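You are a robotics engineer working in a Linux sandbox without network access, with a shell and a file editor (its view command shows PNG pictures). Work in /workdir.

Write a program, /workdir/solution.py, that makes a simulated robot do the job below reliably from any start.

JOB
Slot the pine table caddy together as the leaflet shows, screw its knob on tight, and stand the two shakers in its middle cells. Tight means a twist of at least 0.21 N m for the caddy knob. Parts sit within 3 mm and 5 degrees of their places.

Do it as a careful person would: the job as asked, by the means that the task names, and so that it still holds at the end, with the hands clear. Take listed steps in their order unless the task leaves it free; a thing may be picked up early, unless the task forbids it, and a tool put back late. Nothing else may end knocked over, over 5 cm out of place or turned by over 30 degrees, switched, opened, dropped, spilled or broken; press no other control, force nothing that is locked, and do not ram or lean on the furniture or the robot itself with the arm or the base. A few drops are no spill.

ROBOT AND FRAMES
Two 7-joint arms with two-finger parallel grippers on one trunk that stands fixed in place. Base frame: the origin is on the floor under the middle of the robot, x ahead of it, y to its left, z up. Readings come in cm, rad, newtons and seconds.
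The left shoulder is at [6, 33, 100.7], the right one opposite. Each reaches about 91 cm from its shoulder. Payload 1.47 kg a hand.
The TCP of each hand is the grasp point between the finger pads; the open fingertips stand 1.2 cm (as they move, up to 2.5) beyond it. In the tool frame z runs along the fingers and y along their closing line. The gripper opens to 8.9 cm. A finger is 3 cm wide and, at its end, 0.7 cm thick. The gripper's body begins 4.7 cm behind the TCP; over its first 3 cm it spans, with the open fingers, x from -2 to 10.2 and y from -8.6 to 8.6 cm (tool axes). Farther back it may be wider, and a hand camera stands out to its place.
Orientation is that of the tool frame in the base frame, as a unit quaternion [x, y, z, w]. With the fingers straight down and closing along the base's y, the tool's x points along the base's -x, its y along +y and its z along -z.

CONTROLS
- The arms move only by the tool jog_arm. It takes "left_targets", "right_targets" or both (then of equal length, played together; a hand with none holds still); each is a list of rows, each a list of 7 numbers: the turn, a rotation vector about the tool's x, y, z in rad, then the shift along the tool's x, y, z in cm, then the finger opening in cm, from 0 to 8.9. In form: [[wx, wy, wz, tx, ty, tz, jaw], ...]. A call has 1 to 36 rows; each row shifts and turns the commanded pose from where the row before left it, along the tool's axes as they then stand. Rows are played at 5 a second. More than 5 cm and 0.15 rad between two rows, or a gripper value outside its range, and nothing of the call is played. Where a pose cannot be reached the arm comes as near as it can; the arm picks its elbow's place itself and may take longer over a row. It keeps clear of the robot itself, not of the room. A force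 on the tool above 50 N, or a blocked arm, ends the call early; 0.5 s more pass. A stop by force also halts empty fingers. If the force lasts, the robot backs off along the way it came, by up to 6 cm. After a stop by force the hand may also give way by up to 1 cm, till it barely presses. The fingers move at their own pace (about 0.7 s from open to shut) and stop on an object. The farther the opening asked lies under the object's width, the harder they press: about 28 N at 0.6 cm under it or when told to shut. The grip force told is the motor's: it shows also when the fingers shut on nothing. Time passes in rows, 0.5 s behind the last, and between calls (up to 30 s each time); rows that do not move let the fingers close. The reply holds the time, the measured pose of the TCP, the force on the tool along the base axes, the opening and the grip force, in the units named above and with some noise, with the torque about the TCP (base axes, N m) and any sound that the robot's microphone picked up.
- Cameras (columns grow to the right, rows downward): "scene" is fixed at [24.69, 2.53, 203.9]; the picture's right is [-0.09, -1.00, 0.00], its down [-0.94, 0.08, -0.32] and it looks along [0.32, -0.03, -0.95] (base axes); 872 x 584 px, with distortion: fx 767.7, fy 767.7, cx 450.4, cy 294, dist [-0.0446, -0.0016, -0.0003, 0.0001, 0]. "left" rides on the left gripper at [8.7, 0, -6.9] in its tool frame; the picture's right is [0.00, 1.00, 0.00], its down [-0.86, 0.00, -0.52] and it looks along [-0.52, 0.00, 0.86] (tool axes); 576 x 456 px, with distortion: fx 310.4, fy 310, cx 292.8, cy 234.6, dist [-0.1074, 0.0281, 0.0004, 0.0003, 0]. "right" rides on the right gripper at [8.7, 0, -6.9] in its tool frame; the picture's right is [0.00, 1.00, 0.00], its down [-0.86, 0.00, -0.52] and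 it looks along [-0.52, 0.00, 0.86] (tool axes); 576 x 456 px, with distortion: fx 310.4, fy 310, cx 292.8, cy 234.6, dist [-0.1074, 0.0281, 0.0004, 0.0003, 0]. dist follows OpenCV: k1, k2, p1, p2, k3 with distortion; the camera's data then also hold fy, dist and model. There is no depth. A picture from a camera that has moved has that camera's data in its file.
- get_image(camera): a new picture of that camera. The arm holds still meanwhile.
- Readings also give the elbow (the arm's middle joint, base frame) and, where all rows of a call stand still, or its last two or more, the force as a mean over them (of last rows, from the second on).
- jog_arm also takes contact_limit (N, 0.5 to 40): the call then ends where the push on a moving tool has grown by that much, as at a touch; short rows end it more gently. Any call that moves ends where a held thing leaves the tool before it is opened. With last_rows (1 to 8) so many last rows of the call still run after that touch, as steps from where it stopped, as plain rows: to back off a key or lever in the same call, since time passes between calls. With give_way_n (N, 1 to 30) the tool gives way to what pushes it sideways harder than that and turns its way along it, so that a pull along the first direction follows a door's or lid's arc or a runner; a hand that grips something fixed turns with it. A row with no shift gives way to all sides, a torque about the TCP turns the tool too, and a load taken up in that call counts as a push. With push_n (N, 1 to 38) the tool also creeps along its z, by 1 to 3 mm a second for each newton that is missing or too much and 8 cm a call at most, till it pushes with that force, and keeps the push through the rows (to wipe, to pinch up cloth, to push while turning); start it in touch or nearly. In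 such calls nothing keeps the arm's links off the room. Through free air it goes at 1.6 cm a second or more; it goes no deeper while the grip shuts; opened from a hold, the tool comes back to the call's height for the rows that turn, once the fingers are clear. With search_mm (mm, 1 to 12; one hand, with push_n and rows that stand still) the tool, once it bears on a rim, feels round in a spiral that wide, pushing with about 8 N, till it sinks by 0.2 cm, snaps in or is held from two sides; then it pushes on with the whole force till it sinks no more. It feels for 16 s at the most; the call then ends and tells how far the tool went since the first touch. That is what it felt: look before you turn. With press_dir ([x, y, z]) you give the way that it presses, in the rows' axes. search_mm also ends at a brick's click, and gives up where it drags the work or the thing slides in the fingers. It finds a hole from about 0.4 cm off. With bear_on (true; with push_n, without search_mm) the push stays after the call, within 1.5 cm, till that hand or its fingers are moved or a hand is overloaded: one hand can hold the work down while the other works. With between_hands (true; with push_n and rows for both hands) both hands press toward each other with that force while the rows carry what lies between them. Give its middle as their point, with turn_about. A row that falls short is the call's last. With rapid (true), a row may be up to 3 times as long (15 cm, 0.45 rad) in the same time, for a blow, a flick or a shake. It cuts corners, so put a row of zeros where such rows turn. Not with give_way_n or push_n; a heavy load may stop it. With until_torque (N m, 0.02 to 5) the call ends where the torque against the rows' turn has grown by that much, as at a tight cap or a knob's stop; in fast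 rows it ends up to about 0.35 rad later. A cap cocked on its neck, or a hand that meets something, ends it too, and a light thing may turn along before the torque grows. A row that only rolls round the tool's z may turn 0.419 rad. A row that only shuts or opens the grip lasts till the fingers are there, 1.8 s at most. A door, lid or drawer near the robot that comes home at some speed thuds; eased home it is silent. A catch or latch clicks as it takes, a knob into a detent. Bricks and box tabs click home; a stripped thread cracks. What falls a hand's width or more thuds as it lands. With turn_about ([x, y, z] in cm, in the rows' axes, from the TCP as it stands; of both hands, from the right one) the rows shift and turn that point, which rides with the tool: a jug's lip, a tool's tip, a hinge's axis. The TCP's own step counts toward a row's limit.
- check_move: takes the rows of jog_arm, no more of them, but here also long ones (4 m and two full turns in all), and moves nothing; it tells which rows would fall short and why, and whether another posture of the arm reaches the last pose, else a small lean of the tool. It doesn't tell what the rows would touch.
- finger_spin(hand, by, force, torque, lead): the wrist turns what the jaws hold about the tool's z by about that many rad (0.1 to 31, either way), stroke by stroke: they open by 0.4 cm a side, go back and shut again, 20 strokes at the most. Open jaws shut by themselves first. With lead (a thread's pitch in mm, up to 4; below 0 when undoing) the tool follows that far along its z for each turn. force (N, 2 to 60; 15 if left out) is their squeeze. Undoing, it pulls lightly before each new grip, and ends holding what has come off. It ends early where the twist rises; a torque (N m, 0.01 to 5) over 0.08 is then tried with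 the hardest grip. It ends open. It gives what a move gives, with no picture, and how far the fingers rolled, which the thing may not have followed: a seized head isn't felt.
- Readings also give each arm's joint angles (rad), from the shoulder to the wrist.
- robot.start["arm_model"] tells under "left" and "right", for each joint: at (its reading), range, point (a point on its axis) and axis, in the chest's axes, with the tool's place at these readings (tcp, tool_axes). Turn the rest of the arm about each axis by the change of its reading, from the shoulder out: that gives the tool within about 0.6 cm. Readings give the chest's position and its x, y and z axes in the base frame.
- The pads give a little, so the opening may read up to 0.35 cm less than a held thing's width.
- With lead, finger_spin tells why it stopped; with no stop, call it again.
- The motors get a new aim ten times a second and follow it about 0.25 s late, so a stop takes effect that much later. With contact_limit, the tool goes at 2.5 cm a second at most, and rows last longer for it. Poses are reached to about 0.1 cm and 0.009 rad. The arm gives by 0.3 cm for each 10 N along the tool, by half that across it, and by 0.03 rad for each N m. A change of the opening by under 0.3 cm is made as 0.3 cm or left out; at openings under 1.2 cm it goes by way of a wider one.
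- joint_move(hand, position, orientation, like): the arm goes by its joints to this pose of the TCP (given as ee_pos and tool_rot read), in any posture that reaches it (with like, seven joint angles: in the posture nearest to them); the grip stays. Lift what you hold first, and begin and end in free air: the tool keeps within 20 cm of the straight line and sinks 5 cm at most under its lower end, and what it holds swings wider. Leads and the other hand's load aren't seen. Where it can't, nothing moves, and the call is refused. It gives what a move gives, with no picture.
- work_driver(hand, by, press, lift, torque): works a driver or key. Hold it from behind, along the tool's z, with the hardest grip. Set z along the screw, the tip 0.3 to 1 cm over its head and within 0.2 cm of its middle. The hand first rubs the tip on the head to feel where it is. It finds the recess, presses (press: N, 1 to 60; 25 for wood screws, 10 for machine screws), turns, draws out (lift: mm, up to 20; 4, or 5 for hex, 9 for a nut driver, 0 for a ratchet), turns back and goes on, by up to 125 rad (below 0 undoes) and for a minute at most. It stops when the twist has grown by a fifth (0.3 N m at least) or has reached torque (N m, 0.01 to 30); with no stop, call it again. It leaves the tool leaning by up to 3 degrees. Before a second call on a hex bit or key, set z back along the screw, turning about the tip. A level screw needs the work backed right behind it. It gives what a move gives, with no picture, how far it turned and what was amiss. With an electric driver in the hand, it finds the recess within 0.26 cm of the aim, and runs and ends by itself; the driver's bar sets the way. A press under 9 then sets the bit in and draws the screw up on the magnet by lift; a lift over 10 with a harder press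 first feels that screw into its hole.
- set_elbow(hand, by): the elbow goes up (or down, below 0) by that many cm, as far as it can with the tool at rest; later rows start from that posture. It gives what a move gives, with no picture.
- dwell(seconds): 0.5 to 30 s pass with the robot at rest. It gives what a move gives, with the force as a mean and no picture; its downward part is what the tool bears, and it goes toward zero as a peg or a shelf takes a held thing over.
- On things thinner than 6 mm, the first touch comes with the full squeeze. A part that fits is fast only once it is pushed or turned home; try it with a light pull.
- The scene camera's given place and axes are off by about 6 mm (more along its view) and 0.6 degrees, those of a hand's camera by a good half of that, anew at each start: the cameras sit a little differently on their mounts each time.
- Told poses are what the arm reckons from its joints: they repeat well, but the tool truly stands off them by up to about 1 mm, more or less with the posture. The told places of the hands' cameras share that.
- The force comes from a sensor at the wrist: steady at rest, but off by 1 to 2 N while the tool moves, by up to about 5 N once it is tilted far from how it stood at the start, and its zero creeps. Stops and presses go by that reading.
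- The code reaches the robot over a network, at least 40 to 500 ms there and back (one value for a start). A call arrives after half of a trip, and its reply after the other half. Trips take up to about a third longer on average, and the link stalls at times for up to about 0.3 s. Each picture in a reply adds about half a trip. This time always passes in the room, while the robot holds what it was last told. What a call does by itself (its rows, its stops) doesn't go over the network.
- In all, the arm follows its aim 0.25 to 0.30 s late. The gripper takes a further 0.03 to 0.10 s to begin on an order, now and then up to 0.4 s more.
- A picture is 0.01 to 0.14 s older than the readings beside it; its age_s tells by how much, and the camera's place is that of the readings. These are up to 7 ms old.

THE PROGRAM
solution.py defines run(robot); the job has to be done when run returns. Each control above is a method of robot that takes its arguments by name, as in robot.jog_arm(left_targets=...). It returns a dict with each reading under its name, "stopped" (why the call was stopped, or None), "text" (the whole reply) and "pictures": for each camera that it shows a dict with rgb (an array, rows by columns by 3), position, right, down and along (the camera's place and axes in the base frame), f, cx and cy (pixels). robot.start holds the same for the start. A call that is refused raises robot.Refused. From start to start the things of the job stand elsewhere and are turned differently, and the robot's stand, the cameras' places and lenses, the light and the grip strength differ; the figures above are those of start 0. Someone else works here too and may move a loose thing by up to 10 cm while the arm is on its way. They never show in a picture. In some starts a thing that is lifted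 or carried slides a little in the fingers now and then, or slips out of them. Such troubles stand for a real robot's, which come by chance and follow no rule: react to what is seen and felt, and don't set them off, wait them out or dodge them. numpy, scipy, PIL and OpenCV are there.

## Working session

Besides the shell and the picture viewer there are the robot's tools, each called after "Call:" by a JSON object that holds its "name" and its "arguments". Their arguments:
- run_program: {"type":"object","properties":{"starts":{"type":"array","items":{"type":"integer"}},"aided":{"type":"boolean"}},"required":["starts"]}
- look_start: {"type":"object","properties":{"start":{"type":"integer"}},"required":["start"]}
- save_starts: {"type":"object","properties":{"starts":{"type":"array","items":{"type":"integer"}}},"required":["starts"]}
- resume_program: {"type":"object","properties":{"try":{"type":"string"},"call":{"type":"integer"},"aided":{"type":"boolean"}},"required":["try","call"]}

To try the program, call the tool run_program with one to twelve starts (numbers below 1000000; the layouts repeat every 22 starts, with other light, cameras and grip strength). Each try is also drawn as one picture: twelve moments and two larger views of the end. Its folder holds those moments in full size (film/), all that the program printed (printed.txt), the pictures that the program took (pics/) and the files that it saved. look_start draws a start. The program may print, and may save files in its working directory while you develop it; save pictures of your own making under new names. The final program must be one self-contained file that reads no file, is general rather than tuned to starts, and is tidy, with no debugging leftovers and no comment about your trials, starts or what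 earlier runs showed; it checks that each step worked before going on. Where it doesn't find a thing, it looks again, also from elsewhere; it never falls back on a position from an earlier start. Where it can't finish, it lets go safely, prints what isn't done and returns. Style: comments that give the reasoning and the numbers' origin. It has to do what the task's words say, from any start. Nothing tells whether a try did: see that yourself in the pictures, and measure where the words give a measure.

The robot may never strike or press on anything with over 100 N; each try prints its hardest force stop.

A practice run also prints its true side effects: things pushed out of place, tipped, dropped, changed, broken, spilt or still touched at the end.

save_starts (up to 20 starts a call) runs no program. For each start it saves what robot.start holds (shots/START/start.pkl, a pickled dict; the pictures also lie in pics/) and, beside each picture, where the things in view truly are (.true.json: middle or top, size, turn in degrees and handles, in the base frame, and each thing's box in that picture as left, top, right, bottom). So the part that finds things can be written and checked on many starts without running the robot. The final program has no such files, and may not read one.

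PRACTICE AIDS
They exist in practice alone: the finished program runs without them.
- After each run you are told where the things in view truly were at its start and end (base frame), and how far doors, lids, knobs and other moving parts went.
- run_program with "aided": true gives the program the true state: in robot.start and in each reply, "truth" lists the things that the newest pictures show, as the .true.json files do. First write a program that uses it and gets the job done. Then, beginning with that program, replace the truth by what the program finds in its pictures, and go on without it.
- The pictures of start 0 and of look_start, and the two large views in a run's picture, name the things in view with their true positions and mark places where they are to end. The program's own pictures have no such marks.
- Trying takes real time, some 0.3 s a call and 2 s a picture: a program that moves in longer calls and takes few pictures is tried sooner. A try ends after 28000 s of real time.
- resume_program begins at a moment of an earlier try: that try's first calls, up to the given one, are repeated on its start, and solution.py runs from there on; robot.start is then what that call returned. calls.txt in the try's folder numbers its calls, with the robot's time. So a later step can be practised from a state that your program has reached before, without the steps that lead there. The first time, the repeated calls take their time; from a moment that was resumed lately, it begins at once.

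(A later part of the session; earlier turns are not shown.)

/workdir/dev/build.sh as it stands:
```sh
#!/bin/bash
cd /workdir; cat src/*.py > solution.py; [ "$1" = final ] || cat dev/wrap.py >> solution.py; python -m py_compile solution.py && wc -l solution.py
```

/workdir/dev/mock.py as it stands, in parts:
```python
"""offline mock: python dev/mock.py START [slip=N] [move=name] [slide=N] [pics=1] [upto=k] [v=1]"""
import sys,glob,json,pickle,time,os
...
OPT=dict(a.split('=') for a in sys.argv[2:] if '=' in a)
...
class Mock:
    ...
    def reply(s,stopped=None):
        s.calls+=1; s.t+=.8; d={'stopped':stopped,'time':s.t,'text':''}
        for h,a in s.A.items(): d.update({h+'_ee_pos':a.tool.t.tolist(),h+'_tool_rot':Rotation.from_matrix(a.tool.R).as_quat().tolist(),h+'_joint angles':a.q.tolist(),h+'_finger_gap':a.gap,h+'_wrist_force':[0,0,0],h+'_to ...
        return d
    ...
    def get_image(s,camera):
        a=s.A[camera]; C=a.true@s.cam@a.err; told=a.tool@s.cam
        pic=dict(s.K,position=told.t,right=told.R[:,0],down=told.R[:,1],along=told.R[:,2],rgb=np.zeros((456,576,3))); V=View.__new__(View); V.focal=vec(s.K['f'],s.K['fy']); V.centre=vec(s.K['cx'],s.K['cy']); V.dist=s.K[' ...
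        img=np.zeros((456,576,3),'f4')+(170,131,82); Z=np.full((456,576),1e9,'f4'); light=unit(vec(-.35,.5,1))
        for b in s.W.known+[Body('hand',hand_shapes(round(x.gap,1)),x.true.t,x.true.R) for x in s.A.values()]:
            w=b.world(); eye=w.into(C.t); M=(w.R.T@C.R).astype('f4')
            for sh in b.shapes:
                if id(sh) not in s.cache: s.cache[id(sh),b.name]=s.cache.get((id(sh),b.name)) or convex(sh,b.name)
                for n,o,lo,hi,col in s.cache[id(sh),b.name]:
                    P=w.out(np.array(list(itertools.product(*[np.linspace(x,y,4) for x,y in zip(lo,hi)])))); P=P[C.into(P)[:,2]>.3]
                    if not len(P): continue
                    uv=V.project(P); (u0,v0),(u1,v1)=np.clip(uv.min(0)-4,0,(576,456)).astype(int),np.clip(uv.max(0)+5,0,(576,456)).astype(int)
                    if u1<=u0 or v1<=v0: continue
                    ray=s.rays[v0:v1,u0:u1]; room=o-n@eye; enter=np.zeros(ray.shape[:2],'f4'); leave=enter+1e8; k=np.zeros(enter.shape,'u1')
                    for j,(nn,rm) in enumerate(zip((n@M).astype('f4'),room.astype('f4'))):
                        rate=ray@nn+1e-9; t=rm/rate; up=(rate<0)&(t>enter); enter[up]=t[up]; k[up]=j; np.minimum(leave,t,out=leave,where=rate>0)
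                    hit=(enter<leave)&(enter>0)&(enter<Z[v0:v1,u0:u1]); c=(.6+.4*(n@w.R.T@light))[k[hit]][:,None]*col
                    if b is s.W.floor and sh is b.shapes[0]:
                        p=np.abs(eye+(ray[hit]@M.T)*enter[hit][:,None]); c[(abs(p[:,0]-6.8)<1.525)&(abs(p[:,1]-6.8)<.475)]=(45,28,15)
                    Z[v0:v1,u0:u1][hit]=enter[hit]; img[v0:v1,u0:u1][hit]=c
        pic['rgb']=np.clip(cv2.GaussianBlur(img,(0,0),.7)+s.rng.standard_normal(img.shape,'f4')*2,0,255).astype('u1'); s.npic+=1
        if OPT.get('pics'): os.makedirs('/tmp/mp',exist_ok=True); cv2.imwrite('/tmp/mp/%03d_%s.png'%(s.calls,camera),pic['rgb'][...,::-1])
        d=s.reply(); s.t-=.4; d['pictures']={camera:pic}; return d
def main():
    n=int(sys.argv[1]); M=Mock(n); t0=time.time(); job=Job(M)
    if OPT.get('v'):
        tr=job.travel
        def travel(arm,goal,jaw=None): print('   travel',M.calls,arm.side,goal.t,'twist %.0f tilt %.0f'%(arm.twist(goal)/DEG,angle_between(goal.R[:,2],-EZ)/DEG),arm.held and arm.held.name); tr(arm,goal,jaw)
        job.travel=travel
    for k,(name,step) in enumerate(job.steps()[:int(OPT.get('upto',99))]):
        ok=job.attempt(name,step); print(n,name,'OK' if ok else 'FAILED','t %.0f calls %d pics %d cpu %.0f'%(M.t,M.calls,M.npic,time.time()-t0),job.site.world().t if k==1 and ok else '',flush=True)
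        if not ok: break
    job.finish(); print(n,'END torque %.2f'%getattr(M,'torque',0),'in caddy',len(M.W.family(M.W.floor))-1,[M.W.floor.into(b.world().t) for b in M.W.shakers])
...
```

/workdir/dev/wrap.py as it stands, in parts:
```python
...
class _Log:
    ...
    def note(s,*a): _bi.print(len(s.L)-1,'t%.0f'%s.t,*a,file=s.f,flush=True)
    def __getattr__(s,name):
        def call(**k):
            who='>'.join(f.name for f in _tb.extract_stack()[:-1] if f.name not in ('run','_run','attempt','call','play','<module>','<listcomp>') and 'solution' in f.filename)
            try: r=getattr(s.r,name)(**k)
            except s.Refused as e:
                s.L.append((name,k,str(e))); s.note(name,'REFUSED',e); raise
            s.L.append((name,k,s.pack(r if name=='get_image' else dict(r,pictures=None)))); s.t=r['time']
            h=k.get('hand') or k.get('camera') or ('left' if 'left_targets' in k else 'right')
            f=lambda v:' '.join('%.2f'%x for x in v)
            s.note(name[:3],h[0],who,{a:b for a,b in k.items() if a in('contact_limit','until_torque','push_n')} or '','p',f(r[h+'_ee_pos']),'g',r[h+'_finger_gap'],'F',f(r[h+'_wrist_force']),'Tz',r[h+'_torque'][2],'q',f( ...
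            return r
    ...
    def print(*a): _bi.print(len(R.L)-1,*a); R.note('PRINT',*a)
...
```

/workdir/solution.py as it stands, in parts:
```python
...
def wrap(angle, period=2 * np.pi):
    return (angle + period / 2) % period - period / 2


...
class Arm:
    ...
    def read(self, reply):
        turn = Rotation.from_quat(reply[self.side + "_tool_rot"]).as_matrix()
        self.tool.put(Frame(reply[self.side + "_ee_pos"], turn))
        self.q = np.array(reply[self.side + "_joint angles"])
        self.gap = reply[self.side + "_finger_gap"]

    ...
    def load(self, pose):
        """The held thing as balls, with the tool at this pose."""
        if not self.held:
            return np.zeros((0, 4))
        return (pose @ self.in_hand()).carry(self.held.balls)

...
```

Call:
{"name": "run_program", "arguments": {"starts": [12,0,1,3,7,9], "aided": true}}

```text
start 12: the program ran to its end; ended at 8 s after 3 calls; force stops 0; side effects: none; picture: runs/015_start12/film.png
truly, at the start (base frame, cm): caddy floor middle [74.0, 9.0, 79.7], turned -90.0 degrees; side rail middle [69.0, 35.0, 78.0], turned 0.0 degrees; side rail middle [69.0, 29.0, 78.0], turned 0.0 degrees; cross board middle [74.5, -8.4, 78.2], turned 0.0 degrees; cross board middle [74.5, -13.6, 78.2], turned 0.0 degrees; cross board middle [74.5, -18.8, 78.2], turned 0.0 degrees; cross board middle [74.5, -24.0, 78.2], turned 0.0 degrees; middle rail middle [69.0, 41.0, 78.8], turned 0.0 degrees; salt shaker middle [59.7, -1.4, 79.5], turned -142.0 degrees; pepper shaker middle [65.7, -30.5, 78.3], turned -33.0 degrees; caddy knob middle [56.3, -23.6, 76.1], turned 118.0 degrees
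truly, at the end (base frame, cm): caddy floor middle [74.0, 9.0, 79.7], turned -90.0 degrees; side rail middle [69.0, 35.0, 78.0], turned 0.0 degrees; side rail middle [69.0, 29.0, 78.0], turned 0.0 degrees; cross board middle [74.5, -8.4, 78.2], turned 0.0 degrees; cross board middle [74.5, -13.6, 78.2], turned 0.0 degrees; cross board middle [74.5, -18.8, 78.2], turned 0.0 degrees; cross board middle [74.5, -24.0, 78.2], turned 0.0 degrees; middle rail middle [69.0, 41.0, 78.8], turned 0.0 degrees; salt shaker middle [59.7, -1.4, 79.5], turned -142.0 degrees; pepper shaker middle [65.7, -30.5, 78.3], turned -33.0 degrees; caddy knob middle [56.3, -23.6, 76.1], turned 118.0 degrees; long board rack middle [69.0, 35.0, 75.7], turned -90.0 degrees; short board rack middle [74.5, -16.2, 75.7], turned -90.0 degrees; green cutting board middle [69.0, 9.0, 74.1], turned -90.0 degrees
Traceback (most recent call last):
  File "solution.py", line 2182, in run
    try: _run(R)
         ~~~~^^^
  File "solution.py", line 2147, in run
    while steps and job.attempt(*steps[0]):
                    ~~~~~~~~~~~^^^^^^^^^^^
  File "solution.py", line 2180, in attempt
    ok=att(self,name,step); R.note('==',name,ok); return ok
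  File "solution.py", line 2122, in attempt
    step()
    ~~~~^^
  File "solution.py", line 1492, in survey
    views = [arm.look() for arm in self.arms]
             ~~~~~~~~^^
  File "solution.py", line 1292, in look
    picture = self.robot.get_image(camera=self.side)["pictures"][self.side]
              ~~~~~~~~~~~~~~~~~~~~^^^^^^^^^^^^^^^^^^
  File "solution.py", line 2167, in call
    s.L.append((name,k,s.pack(r if name=='get_image' else dict(r,pictures=None)))); s.t=r['time']
                                                                                        ~^^^^^^^^
KeyError: 'time'

time 7.0 calls 4

start 0: the program ran to its end; ended at 7 s after 3 calls; force stops 0; side effects: none; picture: runs/015_start0/film.png
truly, at the start (base frame, cm): caddy floor middle [73.5, 6.7, 79.7], turned -21.0 degrees; side rail middle [70.1, 30.4, 78.0], turned -1.0 degrees; side rail middle [70.0, 24.4, 78.0], turned -1.0 degrees; cross board middle [75.0, -13.1, 78.2], turned -1.0 degrees; cross board middle [74.9, -18.3, 78.2], turned -1.0 degrees; cross board middle [74.8, -23.5, 78.2], turned -1.0 degrees; cross board middle [74.7, -28.7, 78.2], turned -1.0 degrees; middle rail middle [70.2, 36.4, 78.8], turned -1.0 degrees; salt shaker middle [58.6, -11.6, 79.5], turned 143.0 degrees; pepper shaker middle [70.2, -37.5, 78.3], turned 163.0 degrees; caddy knob middle [52.9, 15.2, 75.5], turned 176.0 degrees
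truly, at the end (base frame, cm): caddy floor middle [73.5, 6.7, 79.7], turned -21.0 degrees; side rail middle [70.1, 30.4, 78.0], turned -1.0 degrees; side rail middle [70.0, 24.4, 78.0], turned -1.0 degrees; cross board middle [75.0, -13.1, 78.2], turned -1.0 degrees; cross board middle [74.9, -18.3, 78.2], turned -1.0 degrees; cross board middle [74.8, -23.5, 78.2], turned -1.0 degrees; cross board middle [74.7, -28.7, 78.2], turned -1.0 degrees; middle rail middle [70.2, 36.4, 78.8], turned -1.0 degrees; salt shaker middle [58.6, -11.6, 79.5], turned 143.0 degrees; pepper shaker middle [70.2, -37.5, 78.3], turned 163.0 degrees; caddy knob middle [52.9, 15.2, 75.5], turned 176.0 degrees; long board rack middle [70.1, 30.4, 75.7], turned -91.0 degrees; short board rack middle [74.8, -20.9, 75.7], turned -91.0 degrees; green cutting board middle [69.7, 4.4, 74.1], turned -91.0 degrees
Traceback (most recent call last):
  File "solution.py", line 2182, in run
    try: _run(R)
         ~~~~^^^
  File "solution.py", line 2147, in run
    while steps and job.attempt(*steps[0]):
                    ~~~~~~~~~~~^^^^^^^^^^^
  File "solution.py", line 2180, in attempt
    ok=att(self,name,step); R.note('==',name,ok); return ok
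  File "solution.py", line 2122, in attempt
    step()
    ~~~~^^
  File "solution.py", line 1492, in survey
    views = [arm.look() for arm in self.arms]
             ~~~~~~~~^^
  File "solution.py", line 1292, in look
    picture = self.robot.get_image(camera=self.side)["pictures"][self.side]
              ~~~~~~~~~~~~~~~~~~~~^^^^^^^^^^^^^^^^^^
  File "solution.py", line 2167, in call
    s.L.append((name,k,s.pack(r if name=='get_image' else dict(r,pictures=None)))); s.t=r['time']
                                                                                        ~^^^^^^^^
KeyError: 'time'

time 6.5 calls 4

start 1: the program ran to its end; ended at 8 s after 3 calls; force stops 0; side effects: none; picture: runs/015_start1/film.png
truly, at the start (base frame, cm): caddy floor middle [71.9, 3.8, 79.7], turned 85.0 degrees; side rail middle [69.5, 27.6, 78.0], turned 0.0 degrees; side rail middle [69.6, 21.6, 78.0], turned 0.0 degrees; cross board middle [75.4, -15.7, 78.2], turned 0.0 degrees; cross board middle [75.4, -20.9, 78.2], turned 0.0 degrees; cross board middle [75.5, -26.1, 78.2], turned 0.0 degrees; cross board middle [75.5, -31.3, 78.2], turned 0.0 degrees; middle rail middle [69.5, 33.6, 78.8], turned 0.0 degrees; salt shaker middle [63.3, -14.8, 79.5], turned 9.0 degrees; pepper shaker middle [68.2, -43.0, 75.4], turned -152.0 degrees; caddy knob middle [50.6, -10.6, 74.9], turned -158.0 degrees
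truly, at the end (base frame, cm): caddy floor middle [71.9, 3.8, 79.7], turned 85.0 degrees; side rail middle [69.5, 27.6, 78.0], turned 0.0 degrees; side rail middle [69.6, 21.6, 78.0], turned 0.0 degrees; cross board middle [75.4, -15.7, 78.2], turned 0.0 degrees; cross board middle [75.4, -20.9, 78.2], turned 0.0 degrees; cross board middle [75.5, -26.1, 78.2], turned 0.0 degrees; cross board middle [75.5, -31.3, 78.2], turned 0.0 degrees; middle rail middle [69.5, 33.6, 78.8], turned 0.0 degrees; salt shaker middle [63.3, -14.8, 79.5], turned 9.0 degrees; pepper shaker middle [68.2, -43.0, 75.4], turned -152.0 degrees; caddy knob middle [50.6, -10.6, 74.9], turned -158.0 degrees; long board rack middle [69.5, 27.6, 75.7], turned -90.0 degrees; short board rack middle [75.5, -23.5, 75.7], turned -90.0 degrees; green cutting board middle [69.7, 1.6, 74.1], turned -90.0 degrees
Traceback (most recent call last):
  File "solution.py", line 2182, in run
    try: _run(R)
         ~~~~^^^
  File "solution.py", line 2147, in run
    while steps and job.attempt(*steps[0]):
                    ~~~~~~~~~~~^^^^^^^^^^^
  File "solution.py", line 2180, in attempt
    ok=att(self,name,step); R.note('==',name,ok); return ok
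  File "solution.py", line 2122, in attempt
    step()
    ~~~~^^
  File "solution.py", line 1492, in survey
    views = [arm.look() for arm in self.arms]
             ~~~~~~~~^^
  File "solution.py", line 1292, in look
    picture = self.robot.get_image(camera=self.side)["pictures"][self.side]
              ~~~~~~~~~~~~~~~~~~~~^^^^^^^^^^^^^^^^^^
  File "solution.py", line 2167, in call
    s.L.append((name,k,s.pack(r if name=='get_image' else dict(r,pictures=None)))); s.t=r['time']
                                                                                        ~^^^^^^^^
KeyError: 'time'

time 7.7 calls 4

start 3: the program ran to its end; ended at 8 s after 3 calls; force stops 0; side effects: none; picture: runs/015_start3/film.png
truly, at the start (base frame, cm): caddy floor middle [74.1, -0.4, 79.7], turned -90.0 degrees; side rail middle [69.1, 25.6, 78.0], turned 0.0 degrees; side rail middle [69.1, 19.6, 78.0], turned 0.0 degrees; cross board middle [74.6, -17.8, 78.2], turned 0.0 degrees; cross board middle [74.6, -23.0, 78.2], turned 0.0 degrees; cross board middle [74.6, -28.2, 78.2], turned 0.0 degrees; cross board middle [74.6, -33.4, 78.2], turned 0.0 degrees; middle rail middle [69.1, 31.6, 78.8], turned 0.0 degrees; salt shaker middle [60.1, -12.6, 79.5], turned 130.0 degrees; pepper shaker middle [56.0, -35.5, 79.5], turned 107.0 degrees; caddy knob middle [57.7, -27.0, 76.1], turned -4.0 degrees; long board rack middle [69.1, 25.6, 75.7], turned -90.0 degrees; green cutting board middle [69.1, -0.4, 74.1], turned -90.0 degrees
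truly, at the end (base frame, cm): caddy floor middle [74.1, -0.4, 79.7], turned -90.0 degrees; side rail middle [69.1, 25.6, 78.0], turned 0.0 degrees; side rail middle [69.1, 19.6, 78.0], turned 0.0 degrees; cross board middle [74.6, -17.8, 78.2], turned 0.0 degrees; cross board middle [74.6, -23.0, 78.2], turned 0.0 degrees; cross board middle [74.6, -28.2, 78.2], turned 0.0 degrees; cross board middle [74.6, -33.4, 78.2], turned 0.0 degrees; middle rail middle [69.1, 31.6, 78.8], turned 0.0 degrees; salt shaker middle [60.1, -12.6, 79.5], turned 130.0 degrees; pepper shaker middle [56.0, -35.5, 79.5], turned 107.0 degrees; caddy knob middle [57.7, -27.0, 76.1], turned -4.0 degrees; long board rack middle [69.1, 25.6, 75.7], turned -90.0 degrees; short board rack middle [74.6, -25.6, 75.7], turned -90.0 degrees; green cutting board middle [69.1, -0.4, 74.1], turned -90.0 degrees
Traceback (most recent call last):
  File "solution.py", line 2182, in run
    try: _run(R)
         ~~~~^^^
  File "solution.py", line 2147, in run
    while steps and job.attempt(*steps[0]):
                    ~~~~~~~~~~~^^^^^^^^^^^
  File "solution.py", line 2180, in attempt
    ok=att(self,name,step); R.note('==',name,ok); return ok
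  File "solution.py", line 2122, in attempt
    step()
    ~~~~^^
  File "solution.py", line 1492, in survey
    views = [arm.look() for arm in self.arms]
             ~~~~~~~~^^
  File "solution.py", line 1292, in look
    picture = self.robot.get_image(camera=self.side)["pictures"][self.side]
              ~~~~~~~~~~~~~~~~~~~~^^^^^^^^^^^^^^^^^^
  File "solution.py", line 2167, in call
    s.L.append((name,k,s.pack(r if name=='get_image' else dict(r,pictures=None)))); s.t=r['time']
                                                                                        ~^^^^^^^^
KeyError: 'time'

time 8.1 calls 4

start 7: the program ran to its end; ended at 9 s after 3 calls; force stops 0; side effects: none; picture: runs/015_start7/film.png
truly, at the start (base frame, cm): caddy floor middle [71.7, 13.5, 79.7], turned -2.0 degrees; side rail middle [69.8, 35.3, 78.0], turned 0.0 degrees; side rail middle [69.8, 29.3, 78.0], turned 0.0 degrees; cross board middle [75.5, -8.0, 78.2], turned 0.0 degrees; cross board middle [75.6, -13.2, 78.2], turned 0.0 degrees; cross board middle [75.6, -18.4, 78.2], turned 0.0 degrees; cross board middle [75.6, -23.6, 78.2], turned 0.0 degrees; middle rail middle [69.8, 41.3, 78.8], turned 0.0 degrees; salt shaker middle [59.2, -5.8, 79.5], turned -11.0 degrees; pepper shaker middle [62.4, -18.9, 79.5], turned 83.0 degrees; caddy knob middle [62.3, -24.9, 76.1], turned -60.0 degrees
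truly, at the end (base frame, cm): caddy floor middle [71.7, 13.5, 79.7], turned -2.0 degrees; side rail middle [69.8, 35.3, 78.0], turned 0.0 degrees; side rail middle [69.8, 29.3, 78.0], turned 0.0 degrees; cross board middle [75.5, -8.0, 78.2], turned 0.0 degrees; cross board middle [75.6, -13.2, 78.2], turned 0.0 degrees; cross board middle [75.6, -18.4, 78.2], turned 0.0 degrees; cross board middle [75.6, -23.6, 78.2], turned 0.0 degrees; middle rail middle [69.8, 41.3, 78.8], turned 0.0 degrees; salt shaker middle [59.2, -5.8, 79.5], turned -11.0 degrees; pepper shaker middle [62.4, -18.9, 79.5], turned 83.0 degrees; caddy knob middle [62.3, -24.9, 76.1], turned -60.0 degrees; long board rack middle [69.8, 35.3, 75.7], turned -90.0 degrees; short board rack middle [75.6, -15.8, 75.7], turned -90.0 degrees; green cutting board middle [69.9, 9.3, 74.1], turned -90.0 degrees
Traceback (most recent call last):
  File "solution.py", line 2182, in run
    try: _run(R)
         ~~~~^^^
  File "solution.py", line 2147, in run
    while steps and job.attempt(*steps[0]):
                    ~~~~~~~~~~~^^^^^^^^^^^
  File "solution.py", line 2180, in attempt
    ok=att(self,name,step); R.note('==',name,ok); return ok
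  File "solution.py", line 2122, in attempt
    step()
    ~~~~^^
  File "solution.py", line 1492, in survey
    views = [arm.look() for arm in self.arms]
             ~~~~~~~~^^
  File "solution.py", line 1292, in look
    picture = self.robot.get_image(camera=self.side)["pictures"][self.side]
              ~~~~~~~~~~~~~~~~~~~~^^^^^^^^^^^^^^^^^^
  File "solution.py", line 2167, in call
    s.L.append((name,k,s.pack(r if name=='get_image' else dict(r,pictures=None)))); s.t=r['time']
                                                                                        ~^^^^^^^^
KeyError: 'time'

time 8.1 calls 4

start 9: the program ran to its end; ended at 6 s after 3 calls; force stops 0; side effects: none; picture: runs/015_start9/film.png
truly, at the start (base frame, cm): caddy floor middle [74.2, 12.8, 79.7], turned -90.0 degrees; side rail middle [69.3, 38.8, 78.0], turned 0.0 degrees; side rail middle [69.3, 32.8, 78.0], turned 0.0 degrees; cross board middle [74.6, -4.7, 78.2], turned 0.0 degrees; cross board middle [74.6, -9.9, 78.2], turned 0.0 degrees; cross board middle [74.5, -15.1, 78.2], turned 0.0 degrees; cross board middle [74.5, -20.3, 78.2], turned 0.0 degrees; middle rail middle [69.3, 44.8, 78.8], turned 0.0 degrees; salt shaker middle [59.2, 10.2, 79.5], turned 98.0 degrees; pepper shaker middle [53.6, -6.4, 79.5], turned 98.0 degrees; caddy knob middle [58.2, 26.0, 76.1], turned 17.0 degrees
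truly, at the end (base frame, cm): caddy floor middle [74.2, 12.8, 79.7], turned -90.0 degrees; side rail middle [69.3, 38.8, 78.0], turned 0.0 degrees; side rail middle [69.3, 32.8, 78.0], turned 0.0 degrees; cross board middle [74.6, -4.7, 78.2], turned 0.0 degrees; cross board middle [74.6, -9.9, 78.2], turned 0.0 degrees; cross board middle [74.5, -15.1, 78.2], turned 0.0 degrees; cross board middle [74.5, -20.3, 78.2], turned 0.0 degrees; middle rail middle [69.3, 44.8, 78.8], turned 0.0 degrees; salt shaker middle [59.2, 10.2, 79.5], turned 98.0 degrees; pepper shaker middle [53.6, -6.4, 79.5], turned 98.0 degrees; caddy knob middle [58.2, 26.0, 76.1], turned 17.0 degrees; long board rack middle [69.3, 38.8, 75.7], turned -90.0 degrees; short board rack middle [74.6, -12.5, 75.7], turned -90.0 degrees; green cutting board middle [69.2, 12.8, 74.1], turned -90.0 degrees
Traceback (most recent call last):
  File "solution.py", line 2182, in run
    try: _run(R)
         ~~~~^^^
  File "solution.py", line 2147, in run
    while steps and job.attempt(*steps[0]):
                    ~~~~~~~~~~~^^^^^^^^^^^
  File "solution.py", line 2180, in attempt
    ok=att(self,name,step); R.note('==',name,ok); return ok
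  File "solution.py", line 2122, in attempt
    step()
    ~~~~^^
  File "solution.py", line 1492, in survey
    views = [arm.look() for arm in self.arms]
             ~~~~~~~~^^
  File "solution.py", line 1292, in look
    picture = self.robot.get_image(camera=self.side)["pictures"][self.side]
              ~~~~~~~~~~~~~~~~~~~~^^^^^^^^^^^^^^^^^^
  File "solution.py", line 2167, in call
    s.L.append((name,k,s.pack(r if name=='get_image' else dict(r,pictures=None)))); s.t=r['time']
                                                                                        ~^^^^^^^^
KeyError: 'time'

time 6.2 calls 4
```

```bash
cd /workdir; python - <<'E'
import pickle
L=pickle.load(open('runs/015_start12/log.pkl','rb')); print(L[-1][2].keys()); print(L[-2][2]['text'][:900]); print(L[-2][2].keys())
p='dev/wrap.py'; s=open(p).read()
s=s.replace("s.t=r['time']\n","s.t=r.get('time',s.t)\n").replace("            f=lambda v:","            if name=='get_image': s.note('pic',h[0],who); return r\n            f=lambda v:")
open(p,'w').write(s)
p='dev/mock.py'; s=open(p).read()
s=s.replace("d=s.reply(); s.t-=.4; d['pictures']={camera:pic}; return d","s.reply(); s.t-=.4; return {'pictures':{camera:pic}}")
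s=s.replace("def main():","def main():\n    if OPT.get('sol'):\n        G={}; exec(compile(open('/workdir/solution.py').read(),'solution.py','exec'),G); os.chdir('/tmp'); return G['run'](Mock(int(sys.argv[1])))")
open(p,'w').write(s)
E
cat runs/015_start12/trace.txt; dev/build.sh; python dev/mock.py 12 sol=1 | tail -4; sed -n '30,36p' /tmp/trace.txt
```

```text
dict_keys(['stopped', 'text', 'taken', 'truth', 'pictures'])
time: 7.0
left_ee_pos: [56.07, 28.04, 107.63]
left_tool_rot: [0.964, -0.001, 0.266, -0.001]
left_wrist_force: [-0.2, -0.1, -0.2]
left_torque: [0.01, -0.04, -0.01]
left_finger_gap: 8.88
left_gripper_force: 0.2
left_joint angles: [0.105, -0.297, 0.01, 2.241, -0.093, 0.663, 0.171]
left_elbow: [2.5, 33.28, 130.31]
right_ee_pos: [56.09, -15.97, 107.57]
right_tool_rot: [0.964, -0.001, 0.266, 0.002]
right_wrist_force: [0.0, -0.4, -0.7]
right_torque: [0.05, -0.05, 0.02]
right_finger_gap: 8.88
right_gripper_force: 0.1
right_joint angles: [0.365, -0.187, 0.021, 2.122, -0.295, 0.724, 0.562]
right_elbow: [5.7, -32.99, 130.52]
chest position: [0.0, -0.01, 100.7]
chest axes: [[1.0, 0.0, 0.0], [0.0, 1.0, 0.0], [0.0, 0.0, 1.0]]
dict_keys(['stopped', 'text', 'time', 'left_ee_pos', 'left_tool_rot', 'left_wrist_force', 'left_torque', 'left_finger_gap', 'left_gripper_force', 'left_joint angles', 'left_elbow', 'right_ee_pos', 'right_tool_rot', 'right_wrist_force', 'right_torque', 'right_finger_gap', 'right_gripper_force', 'right_joint angles', 'right_elbow', 'chest position', 'chest axes', 'truth', 'pictures'])
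1 t4 joi l survey>swing_to  p 56.10 28.04 107.63 g 8.88 F -0.40 -0.40 -0.30 Tz 0.02 q 0.10 -0.29 0.01 2.24 -0.09 0.66 0.17 
2 t7 joi r survey>swing_to  p 56.09 -15.97 107.57 g 8.88 F 0.00 -0.40 -0.70 Tz 0.02 q 0.36 -0.19 0.02 2.12 -0.29 0.72 0.56 
2186 solution.py
   seated salt shaker lateral 0.06 high -0.00 lean 0.4
   seated pepper shaker lateral 0.01 high -0.04 lean 0.1
321 The caddy is done.
time 584.3999999999988 calls 322
29 t57 jog r place_floor>put_aside>set_down>take>travel>go>move  p 59.30 -1.60 89.88 g 8.9 F 0.00 0.00 0.00 Tz 0 q 1.13 0.48 -0.68 1.82 0.45 0.70 -0.28 
30 t57 pic r place_floor>put_aside>set_down>take>look
31 t58 jog r place_floor>put_aside>set_down>take>close_on>go>move  p 59.35 -1.58 89.89 g 5.9 F 0.00 0.00 0.00 Tz 0 q 1.12 0.47 -0.66 1.81 0.44 0.70 -0.27 
32 t62 jog r place_floor>put_aside>set_down>take>close_on>move {'contact_limit': 6} p 59.35 -1.58 84.55 g 5.9 F 0.00 0.00 0.00 Tz 0 q 0.61 0.47 -0.08 1.87 0.06 0.52 -0.03 
33 t63 jog r place_floor>put_aside>set_down>take>close_on>set_jaw  p 59.35 -1.58 84.55 g 3.440000000000003 F 0.00 0.00 0.00 Tz 0 q 0.61 0.47 -0.08 1.87 0.06 0.52 -0.03 
34 t65 jog r place_floor>put_aside>set_down>take>close_on>go>move  p 59.35 -1.58 87.05 g 3.440000000000003 F 0.00 0.00 0.00 Tz 0 q 0.61 0.43 -0.08 1.86 0.05 0.58 -0.02 
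35 t67 jog r place_floor>put_aside>set_down>travel>go>move  p 56.65 -12.18 87.05 g 3.440000000000003 F 0.00 0.00 0.00 Tz 0 q 0.46 0.22 -0.08 2.16 0.12 0.49 -0.23 
```

Call:
{"name": "run_program", "arguments": {"starts": [12,0,1,7], "aided": true}}

```text
start 12: the program ran to its end; ended at 440 s after 223 calls; force stops 0; side effects: none; picture: runs/016_start12/film.png
truly, at the start (base frame, cm): caddy floor middle [74.0, 9.0, 79.7], turned -90.0 degrees; side rail middle [69.0, 35.0, 78.0], turned 0.0 degrees; side rail middle [69.0, 29.0, 78.0], turned 0.0 degrees; cross board middle [74.5, -8.4, 78.2], turned 0.0 degrees; cross board middle [74.5, -13.6, 78.2], turned 0.0 degrees; cross board middle [74.5, -18.8, 78.2], turned 0.0 degrees; cross board middle [74.5, -24.0, 78.2], turned 0.0 degrees; middle rail middle [69.0, 41.0, 78.8], turned 0.0 degrees; salt shaker middle [59.7, -1.4, 79.5], turned -142.0 degrees; pepper shaker middle [65.7, -30.5, 78.3], turned -33.0 degrees; caddy knob middle [56.3, -23.6, 76.1], turned 118.0 degrees
truly, at the end (base frame, cm): caddy floor middle [62.0, 8.4, 79.7], turned -91.0 degrees; side rail middle [68.8, 8.4, 77.9], turned -90.0 degrees; side rail middle [55.2, 8.5, 77.9], turned -90.0 degrees; cross board middle [62.1, 18.6, 79.1], turned -1.0 degrees; cross board middle [62.0, 11.8, 79.1], turned 0.0 degrees; cross board middle [62.0, 5.1, 79.1], turned 0.0 degrees; cross board middle [61.9, -1.7, 79.1], turned 0.0 degrees; middle rail middle [69.0, 41.1, 78.8], turned 0.0 degrees; salt shaker middle [57.1, -11.8, 79.5], turned -142.0 degrees; pepper shaker middle [65.7, -30.5, 78.3], turned -33.0 degrees; caddy knob middle [56.3, -23.6, 76.1], turned 119.0 degrees; long board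 rack middle [69.0, 35.1, 75.7], turned -90.0 degrees
204 slot in the middle rail: joint_move was refused: it found no way there; nothing moved
207 slot in the middle rail: joint_move was refused: it found no way there; nothing moved
210 slot in the middle rail: joint_move was refused: it found no way there; nothing moved
213 slot in the middle rail: joint_move was refused: it found no way there; nothing moved
216 slot in the middle rail: joint_move was refused: it found no way there; nothing moved
223 Not done: slot in the middle rail; put the knob on the post; screw the knob tight; stand shaker 1 in its cell; stand shaker 2 in its cell
time 439.6 calls 224

start 0: the program ran to its end; ended at 257 s after 110 calls; force stops 0; side effects: none; picture: runs/016_start0/film.png
truly, at the start (base frame, cm): caddy floor middle [73.5, 6.7, 79.7], turned -21.0 degrees; side rail middle [70.1, 30.4, 78.0], turned -1.0 degrees; side rail middle [70.0, 24.4, 78.0], turned -1.0 degrees; cross board middle [75.0, -13.1, 78.2], turned -1.0 degrees; cross board middle [74.9, -18.3, 78.2], turned -1.0 degrees; cross board middle [74.8, -23.5, 78.2], turned -1.0 degrees; cross board middle [74.7, -28.7, 78.2], turned -1.0 degrees; middle rail middle [70.2, 36.4, 78.8], turned -1.0 degrees; salt shaker middle [58.6, -11.6, 79.5], turned 143.0 degrees; pepper shaker middle [70.2, -37.5, 78.3], turned 163.0 degrees; caddy knob middle [52.9, 15.2, 75.5], turned 176.0 degrees
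truly, at the end (base frame, cm): caddy floor middle [72.6, 7.0, 79.7], turned -35.0 degrees; side rail middle [70.1, 30.4, 78.0], turned -1.0 degrees; side rail middle [70.0, 24.4, 78.0], turned -1.0 degrees; cross board middle [75.0, -13.1, 78.2], turned -1.0 degrees; cross board middle [74.9, -18.3, 78.2], turned -1.0 degrees; cross board middle [74.8, -23.5, 78.2], turned -1.0 degrees; cross board middle [74.7, -28.7, 78.2], turned -1.0 degrees; middle rail middle [70.2, 36.4, 78.8], turned -1.0 degrees; salt shaker middle [58.6, -11.6, 79.5], turned 143.0 degrees; pepper shaker middle [70.2, -37.5, 78.3], turned 163.0 degrees; caddy knob middle [59.5, -42.0, 74.9], turned 111.0 degrees; long board rack middle [70.1, 30.4, 75.7], turned -91.0 degrees
58 lay the caddy floor ready: the caddy floor met something above the table
68 lay the caddy floor ready: the left hand didn't arrive: it fell short
79 lay the caddy floor ready: the left hand didn't arrive: it fell short
90 lay the caddy floor ready: the left hand didn't arrive: it fell short
102 lay the caddy floor ready: the caddy floor met something above the table
110 Not done: lay the caddy floor ready; slot in side rail 1; slot in side rail 2; slot in cross board 1; slot in cross board 2; slot in cross board 3; slot in cross board 4; slot in the middle rail; put the knob on the post; screw the knob tight; stand shaker 1 in its cell; stand shaker 2 in its cell
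time 256.8 calls 111

start 1: the program ran to its end; ended at 418 s after 220 calls; force stops 0; side effects: none; picture: runs/016_start1/film.png
truly, at the start (base frame, cm): caddy floor middle [71.9, 3.8, 79.7], turned 85.0 degrees; side rail middle [69.5, 27.6, 78.0], turned 0.0 degrees; side rail middle [69.6, 21.6, 78.0], turned 0.0 degrees; cross board middle [75.4, -15.7, 78.2], turned 0.0 degrees; cross board middle [75.4, -20.9, 78.2], turned 0.0 degrees; cross board middle [75.5, -26.1, 78.2], turned 0.0 degrees; cross board middle [75.5, -31.3, 78.2], turned 0.0 degrees; middle rail middle [69.5, 33.6, 78.8], turned 0.0 degrees; salt shaker middle [63.3, -14.8, 79.5], turned 9.0 degrees; pepper shaker middle [68.2, -43.0, 75.4], turned -152.0 degrees; caddy knob middle [50.6, -10.6, 74.9], turned -158.0 degrees
truly, at the end (base frame, cm): caddy floor middle [63.4, 6.1, 79.7], turned 91.0 degrees; side rail middle [70.3, 6.2, 77.9], turned -89.0 degrees; side rail middle [56.7, 6.1, 77.9], turned -89.0 degrees; cross board middle [63.4, 16.4, 79.1], turned 0.0 degrees; cross board middle [63.5, 9.6, 79.1], turned 0.0 degrees; cross board middle [63.5, 2.8, 79.1], turned 0.0 degrees; cross board middle [63.6, -4.0, 79.1], turned 0.0 degrees; middle rail middle [63.5, 6.2, 79.7], turned -90.0 degrees; salt shaker middle [63.3, -14.8, 79.5], turned 9.0 degrees; pepper shaker middle [68.2, -43.0, 75.4], turned -152.0 degrees; caddy knob middle [50.6, -10.6, 74.9], turned -158.0 degrees; long board rack middle [69.5, 27.6, 75.7], turned -90.0 degrees
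208 put the knob on the post: there is no way to put the knob aside
212 put the knob on the post: there is no way to put the knob aside
214 put the knob on the post: there is no way to put the knob aside
216 put the knob on the post: there is no way to put the knob aside
218 put the knob on the post: there is no way to put the knob aside
220 Not done: put the knob on the post; screw the knob tight; stand shaker 1 in its cell; stand shaker 2 in its cell
time 417.6 calls 221

start 7: the program ran to its end; ended at 641 s after 299 calls; force stops 0; side effects: none; picture: runs/016_start7/film.png
truly, at the start (base frame, cm): caddy floor middle [71.7, 13.5, 79.7], turned -2.0 degrees; side rail middle [69.8, 35.3, 78.0], turned 0.0 degrees; side rail middle [69.8, 29.3, 78.0], turned 0.0 degrees; cross board middle [75.5, -8.0, 78.2], turned 0.0 degrees; cross board middle [75.6, -13.2, 78.2], turned 0.0 degrees; cross board middle [75.6, -18.4, 78.2], turned 0.0 degrees; cross board middle [75.6, -23.6, 78.2], turned 0.0 degrees; middle rail middle [69.8, 41.3, 78.8], turned 0.0 degrees; salt shaker middle [59.2, -5.8, 79.5], turned -11.0 degrees; pepper shaker middle [62.4, -18.9, 79.5], turned 83.0 degrees; caddy knob middle [62.3, -24.9, 76.1], turned -60.0 degrees
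truly, at the end (base frame, cm): caddy floor middle [62.5, 11.1, 79.7], turned -89.0 degrees; side rail middle [69.3, 11.2, 77.9], turned -89.0 degrees; side rail middle [55.7, 11.0, 77.9], turned -89.0 degrees; cross board middle [62.4, 21.2, 79.1], turned 1.0 degrees; cross board middle [62.5, 14.4, 79.1], turned 1.0 degrees; cross board middle [62.6, 7.7, 79.1], turned 1.0 degrees; cross board middle [62.7, 0.9, 79.1], turned 1.0 degrees; middle rail middle [62.5, 11.0, 79.7], turned -89.0 degrees; salt shaker middle [59.2, -5.8, 79.5], turned -11.0 degrees; pepper shaker middle [62.5, -18.9, 79.5], turned 84.0 degrees; caddy knob middle [62.4, -25.1, 76.1], turned -90.0 degrees; long board rack middle [69.8, 35.3, 75.7], turned -90.0 degrees
288 put the knob on the post: the knob stops 0.9 cm above its place
288 put the knob on the post: there is no free way for the right hand
288 put the knob on the post: there is no free way for the right hand
288 put the knob on the post: there is no free way for the right hand
288 put the knob on the post: there is no free way for the right hand
299 Not done: put the knob on the post; screw the knob tight; stand shaker 1 in its cell; stand shaker 2 in its cell
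time 640.8 calls 300
```

```bash
cd /workdir; cat > dev/tr.sh <<'E'
#!/bin/bash
# dev/tr.sh RUN from to
awk -v a=$2 -v b=$3 '$1>=a && $1<=b' /workdir/runs/$1*/trace.txt | grep -v ' pic ' | sed -E 's/ [a-z_>]*>([a-z_]+>[a-z_]+>[a-z_]+) / \1 /; s/ jog//; s/>go>move//; s/the force on the tool changed.*/F/; s/\{.contact_limit.: ([0-9]+)\}/c\1/; s/ Tz [-0-9.]+//; s/([0-9]\.[0-9])[0-9]/\1/g' | cut -c1-190
E
chmod +x dev/tr.sh; grep -h '==' runs/016_start12/trace.txt; dev/tr.sh 016_start0 44 70; dev/tr.sh 016_start12 196 207
```

```text
28 t72 == find the parts True
58 t132 == lay the caddy floor ready True
84 t174 == slot in side rail 1 True
105 t217 == slot in side rail 2 True
129 t264 == slot in cross board 1 True
148 t298 == slot in cross board 2 True
166 t331 == slot in cross board 3 True
193 t376 == slot in cross board 4 True
216 t420 == slot in the middle rail False
44 t106 r set_down>release>set_jaw  p 62.2 -41.9 81.7 g 8.8 F 0.1 0.2 -0.1 q -0.4 0.6 0.3 1.6 -0.2 1.0 -0.0 
46 t110 r travel  p 45.0 -44.9 104.7 g 8.8 F -0.2 0.1 -0.2 q -0.5 -0.5 0.2 2.4 0.1 0.9 -0.1 
47 t113 l travel  p 73.1 6.6 89.6 g 8.8 F -1.2 -0.1 0.6 q 0.2 0.7 0.3 1.2 -0.6 0.9 1.0 
49 t115 l close_on  p 73.0 6.7 89.6 g 2.9 F -1.1 -0.1 0.7 q 0.1 0.7 0.3 1.2 -0.5 0.9 0.9 
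50 t120 l take>close_on>move c6 p 73.0 6.6 82.2 g 2.9 F -1.1 -0.5 0.5 q 0.2 0.8 0.3 1.2 -0.6 0.8 1.0 
51 t121 l take>close_on>set_jaw  p 73.0 6.6 82.2 g 0.5 F -0.4 -0.1 0.8 q 0.2 0.8 0.3 1.2 -0.6 0.8 1.0 
52 t123 l close_on  p 73.0 6.6 84.6 g 0.5 F -0.8 -0.2 -2.8 q 0.2 0.8 0.3 1.2 -0.6 0.8 1.0 
53 t127 l travel  p 62.2 8.8 89.0 g 0.5 F 0.0 -0.6 -4.2 q -0.4 0.5 0.9 1.8 -0.4 0.6 -0.3 
54 t128 l travel  p 62.1 8.6 84.2 g 0.5 F 0.2 -0.7 -3.8 q -0.4 0.6 0.8 1.9 -0.5 0.5 -0.2 
56 t130 l set_down  p 62.3 8.7 82.4 g 0.5 F 0.1 -0.8 -3.5 q -0.3 0.6 0.7 1.8 -0.5 0.6 -0.2 
57 t132 l set_down>feel>move c4 p 62.4 8.6 82.2 g 0.5 F 0.2 -0.3 -2.8 q -0.3 0.7 0.7 1.8 -0.5 0.6 -0.2 STOP stopped in row 4 (left hand): the force on the too
58 t133 l set_down>feel>move c4 p 62.2 8.7 82.2 g 0.5 F -0.3 -0.8 -2.7 q -0.3 0.6 0.7 1.8 -0.5 0.6 -0.2 STOP stopped in row 3 (left hand): the force on the too
58 t133 PRINT lay the caddy floor ready: the caddy floor met something above the table
59 t139 l travel  p 45.0 44.9 104.8 g 0.5 F -1.0 -0.3 -2.6 q -1.0 -0.6 0.5 2.3 0.4 0.9 -0.3 
60 t144 r travel  p 57.1 23.5 107.3 g 8.8 F 0.3 0.1 -0.3 q -1.8 -0.9 2.2 0.8 0.3 1.1 0.8 
62 t147 r travel  p 56.5 -17.4 107.4 g 8.8 F -0.1 -0.3 -0.3 q -0.5 -0.3 0.8 2.1 0.1 0.6 0.2 
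64 t153 l travel  p 62.3 8.6 104.7 g 0.5 F 0.4 -0.6 -3.4 q -0.4 0.4 1.0 1.4 -0.3 1.1 -0.3 
65 t156 l travel  p 62.2 8.7 83.4 g 0.5 F 0.1 -0.8 -3.7 q -0.3 0.6 0.8 1.8 -0.5 0.6 -0.2 
67 t158 l set_down  p 62.6 8.4 82.2 g 0.5 F 0.5 -1.2 2.6 q -0.2 0.7 0.7 1.6 -0.5 0.8 -0.2 
68 t159 l set_down  p 62.6 8.4 82.2 g 0.5 F -0.5 0.8 8.1 q -0.2 0.7 0.7 1.6 -0.5 0.8 -0.2 
68 t159 PRINT lay the caddy floor ready: the left hand didn't arrive: it fell short
69 t165 l travel  p 44.9 45.0 104.0 g 0.5 F -1.0 -0.4 -2.5 q -0.9 -0.5 0.5 2.3 0.3 0.9 -0.3 
70 t166 l travel  p 44.9 45.0 104.7 g 0.5 F -0.9 -0.3 -2.9 q -0.9 -0.5 0.5 2.3 0.3 0.9 -0.3 
196 t389 l travel  p 68.9 41.0 87.1 g 8.8 F -0.3 0.2 -0.5 q 2.5 -1.2 -1.7 0.9 1.7 -1.3 -2.7 
198 t392 l close_on  p 68.9 41.0 87.1 g 3.7 F -0.3 0.2 -0.4 q 2.5 -1.2 -1.7 0.9 1.7 -1.3 -2.7 
199 t396 l take>close_on>move c6 p 68.8 40.9 81.9 g 3.7 F -0.1 0.3 -0.5 q 2.5 -1.3 -1.7 1.0 1.6 -1.2 -2.6 
200 t397 l take>close_on>set_jaw  p 68.8 40.9 82.0 g 1.4 F -0.3 -0.4 -0.5 q 2.5 -1.3 -1.7 1.0 1.6 -1.2 -2.6 
201 t399 l close_on  p 68.7 40.9 84.4 g 1.4 F -0.3 0.5 -1.5 q 2.5 -1.3 -1.7 1.0 1.6 -1.2 -2.6 
202 t402 l travel  p 66.6 31.2 93.8 g 1.4 F -0.3 0.3 -1.6 q 2.6 -1.3 -1.3 1.0 1.5 -1.5 -3.0 
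203 t403 l travel>unwind>move  p 66.6 31.4 94.3 g 1.4 F -0.4 0.2 -1.5 q 2.6 -1.3 -1.3 0.9 1.5 -1.5 -3.0 
204 t403 joint_move REFUSED it found no way there; nothing moved
204 t403 PRINT slot in the middle rail: joint_move was refused: it found no way there; nothing moved
205 t406 l travel  p 44.9 45.1 104.5 g 1.4 F -0.1 0.2 -1.7 q 1.6 -0.8 -1.1 1.9 2.1 -1.3 -2.2 
206 t408 l withdraw>unwind>move  p 44.9 45.1 108.9 g 1.4 F -0.3 0.2 -1.7 q 1.6 -0.7 -1.1 1.7 2.2 -1.4 -2.3 
207 t408 joint_move REFUSED it found no way there; nothing moved
207 t408 PRINT slot in the middle rail: joint_move was refused: it found no way there; nothing moved
```

View /workdir/runs/016_start0/film.png

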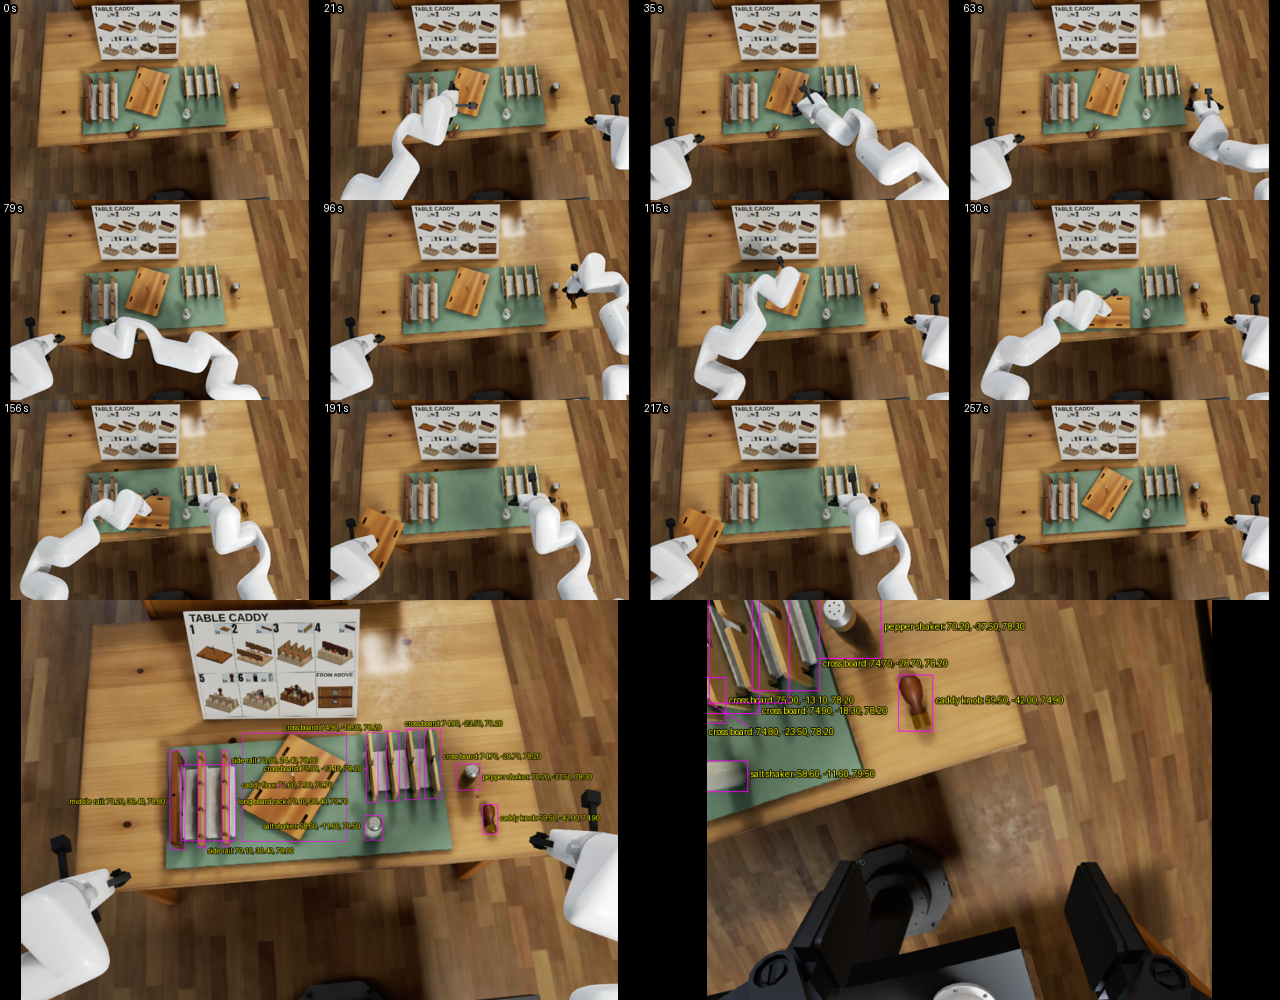

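```bash
cd /workdir; for r in runs/016_*; do echo $r $(stat -c '%y' $r/pics/003* $r/log.pkl $r/film.png 2>/dev/null| cut -c12-19); done; dev/tr.sh 016_start12 1 207 | grep -E ' l (travel|.*unwind|joi)|joi l' | sed -E 's/ g .* q / q /' | cut -c1-110
```

```text
runs/016_start0 10:30:27 00:00:00
runs/016_start1 10:41:38 00:00:00
runs/016_start12 10:41:57 00:00:00
runs/016_start7 10:55:06 00:00:00
1 t4 joi l survey>swing_to  p 56.0 28.0 107.6 q 0.1 -0.3 -0.0 2.2 -0.1 0.6 0.1 
6 t17 l travel  p 61.4 13.8 96.3 q 0.9 0.1 -0.8 2.2 -1.1 -0.2 1.0 
8 t23 l travel  p 61.3 13.8 99.2 q -0.3 0.1 0.6 2.0 -0.1 0.5 -1.3 
10 t27 l travel  p 61.3 13.7 96.3 q -0.1 0.2 0.5 1.8 -0.1 0.8 0.1 
12 t31 l travel  p 61.4 13.8 99.3 q -0.0 0.1 0.3 2.0 -0.0 0.6 1.4 
14 t34 l travel  p 45.0 45.0 104.5 q -0.2 -0.5 -0.0 2.4 -0.0 0.9 0.0 
29 t75 l travel  p 45.0 45.0 104.7 q -0.2 -0.5 -0.0 2.4 -0.0 0.8 0.0 
46 t112 l travel  p 73.5 9.0 89.6 q 0.1 0.6 0.2 1.3 -0.2 0.7 0.2 
52 t124 l travel  p 61.4 8.4 84.2 q 0.2 0.4 0.1 1.9 -0.3 0.4 0.4 
59 t136 l travel  p 68.7 35.0 85.6 q -0.1 0.5 0.1 1.7 -0.1 0.7 0.0 
65 t150 l travel  p 68.5 8.3 87.9 q 0.0 0.8 0.5 1.2 -0.2 1.1 -1.1 
66 t152 l travel  p 68.5 8.4 83.5 q 0.0 0.8 0.4 1.2 -0.2 1.0 -1.1 
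85 t179 l travel  p 68.9 28.9 87.3 q -0.0 0.5 0.1 1.6 -0.0 0.7 0.1 
86 t181 l travel  p 68.9 28.9 85.5 q -0.0 0.5 0.0 1.6 -0.0 0.7 0.1 
93 t199 l travel  p 55.2 8.3 92.5 q -0.0 0.2 0.4 1.8 0.0 0.9 -1.1 
94 t201 l travel  p 55.2 8.4 83.6 q 0.0 0.4 0.4 1.9 -0.0 0.7 -1.1 
106 t224 l travel  p 44.9 44.9 104.6 q -0.5 -0.5 0.2 2.4 0.1 0.9 -0.1 
116 t247 l travel  p 51.8 28.7 89.5 q 1.3 -1.2 -1.5 2.7 0.7 -0.1 -2.0 
176 t355 l travel  p 51.8 8.7 89.5 q 2.1 -1.5 -1.5 2.6 0.5 -0.9 -1.9 
196 t389 l travel  p 68.9 41.0 87.1 q 2.5 -1.2 -1.7 0.9 1.7 -1.3 -2.7 
202 t402 l travel  p 66.6 31.2 93.8 q 2.6 -1.3 -1.3 1.0 1.5 -1.5 -3.0 
203 t403 l travel>unwind>move  p 66.6 31.4 94.3 q 2.6 -1.3 -1.3 0.9 1.5 -1.5 -3.0 
205 t406 l travel  p 44.9 45.1 104.5 q 1.6 -0.8 -1.1 1.9 2.1 -1.3 -2.2 
206 t408 l withdraw>unwind>move  p 44.9 45.1 108.9 q 1.6 -0.7 -1.1 1.7 2.2 -1.4 -2.3 
```

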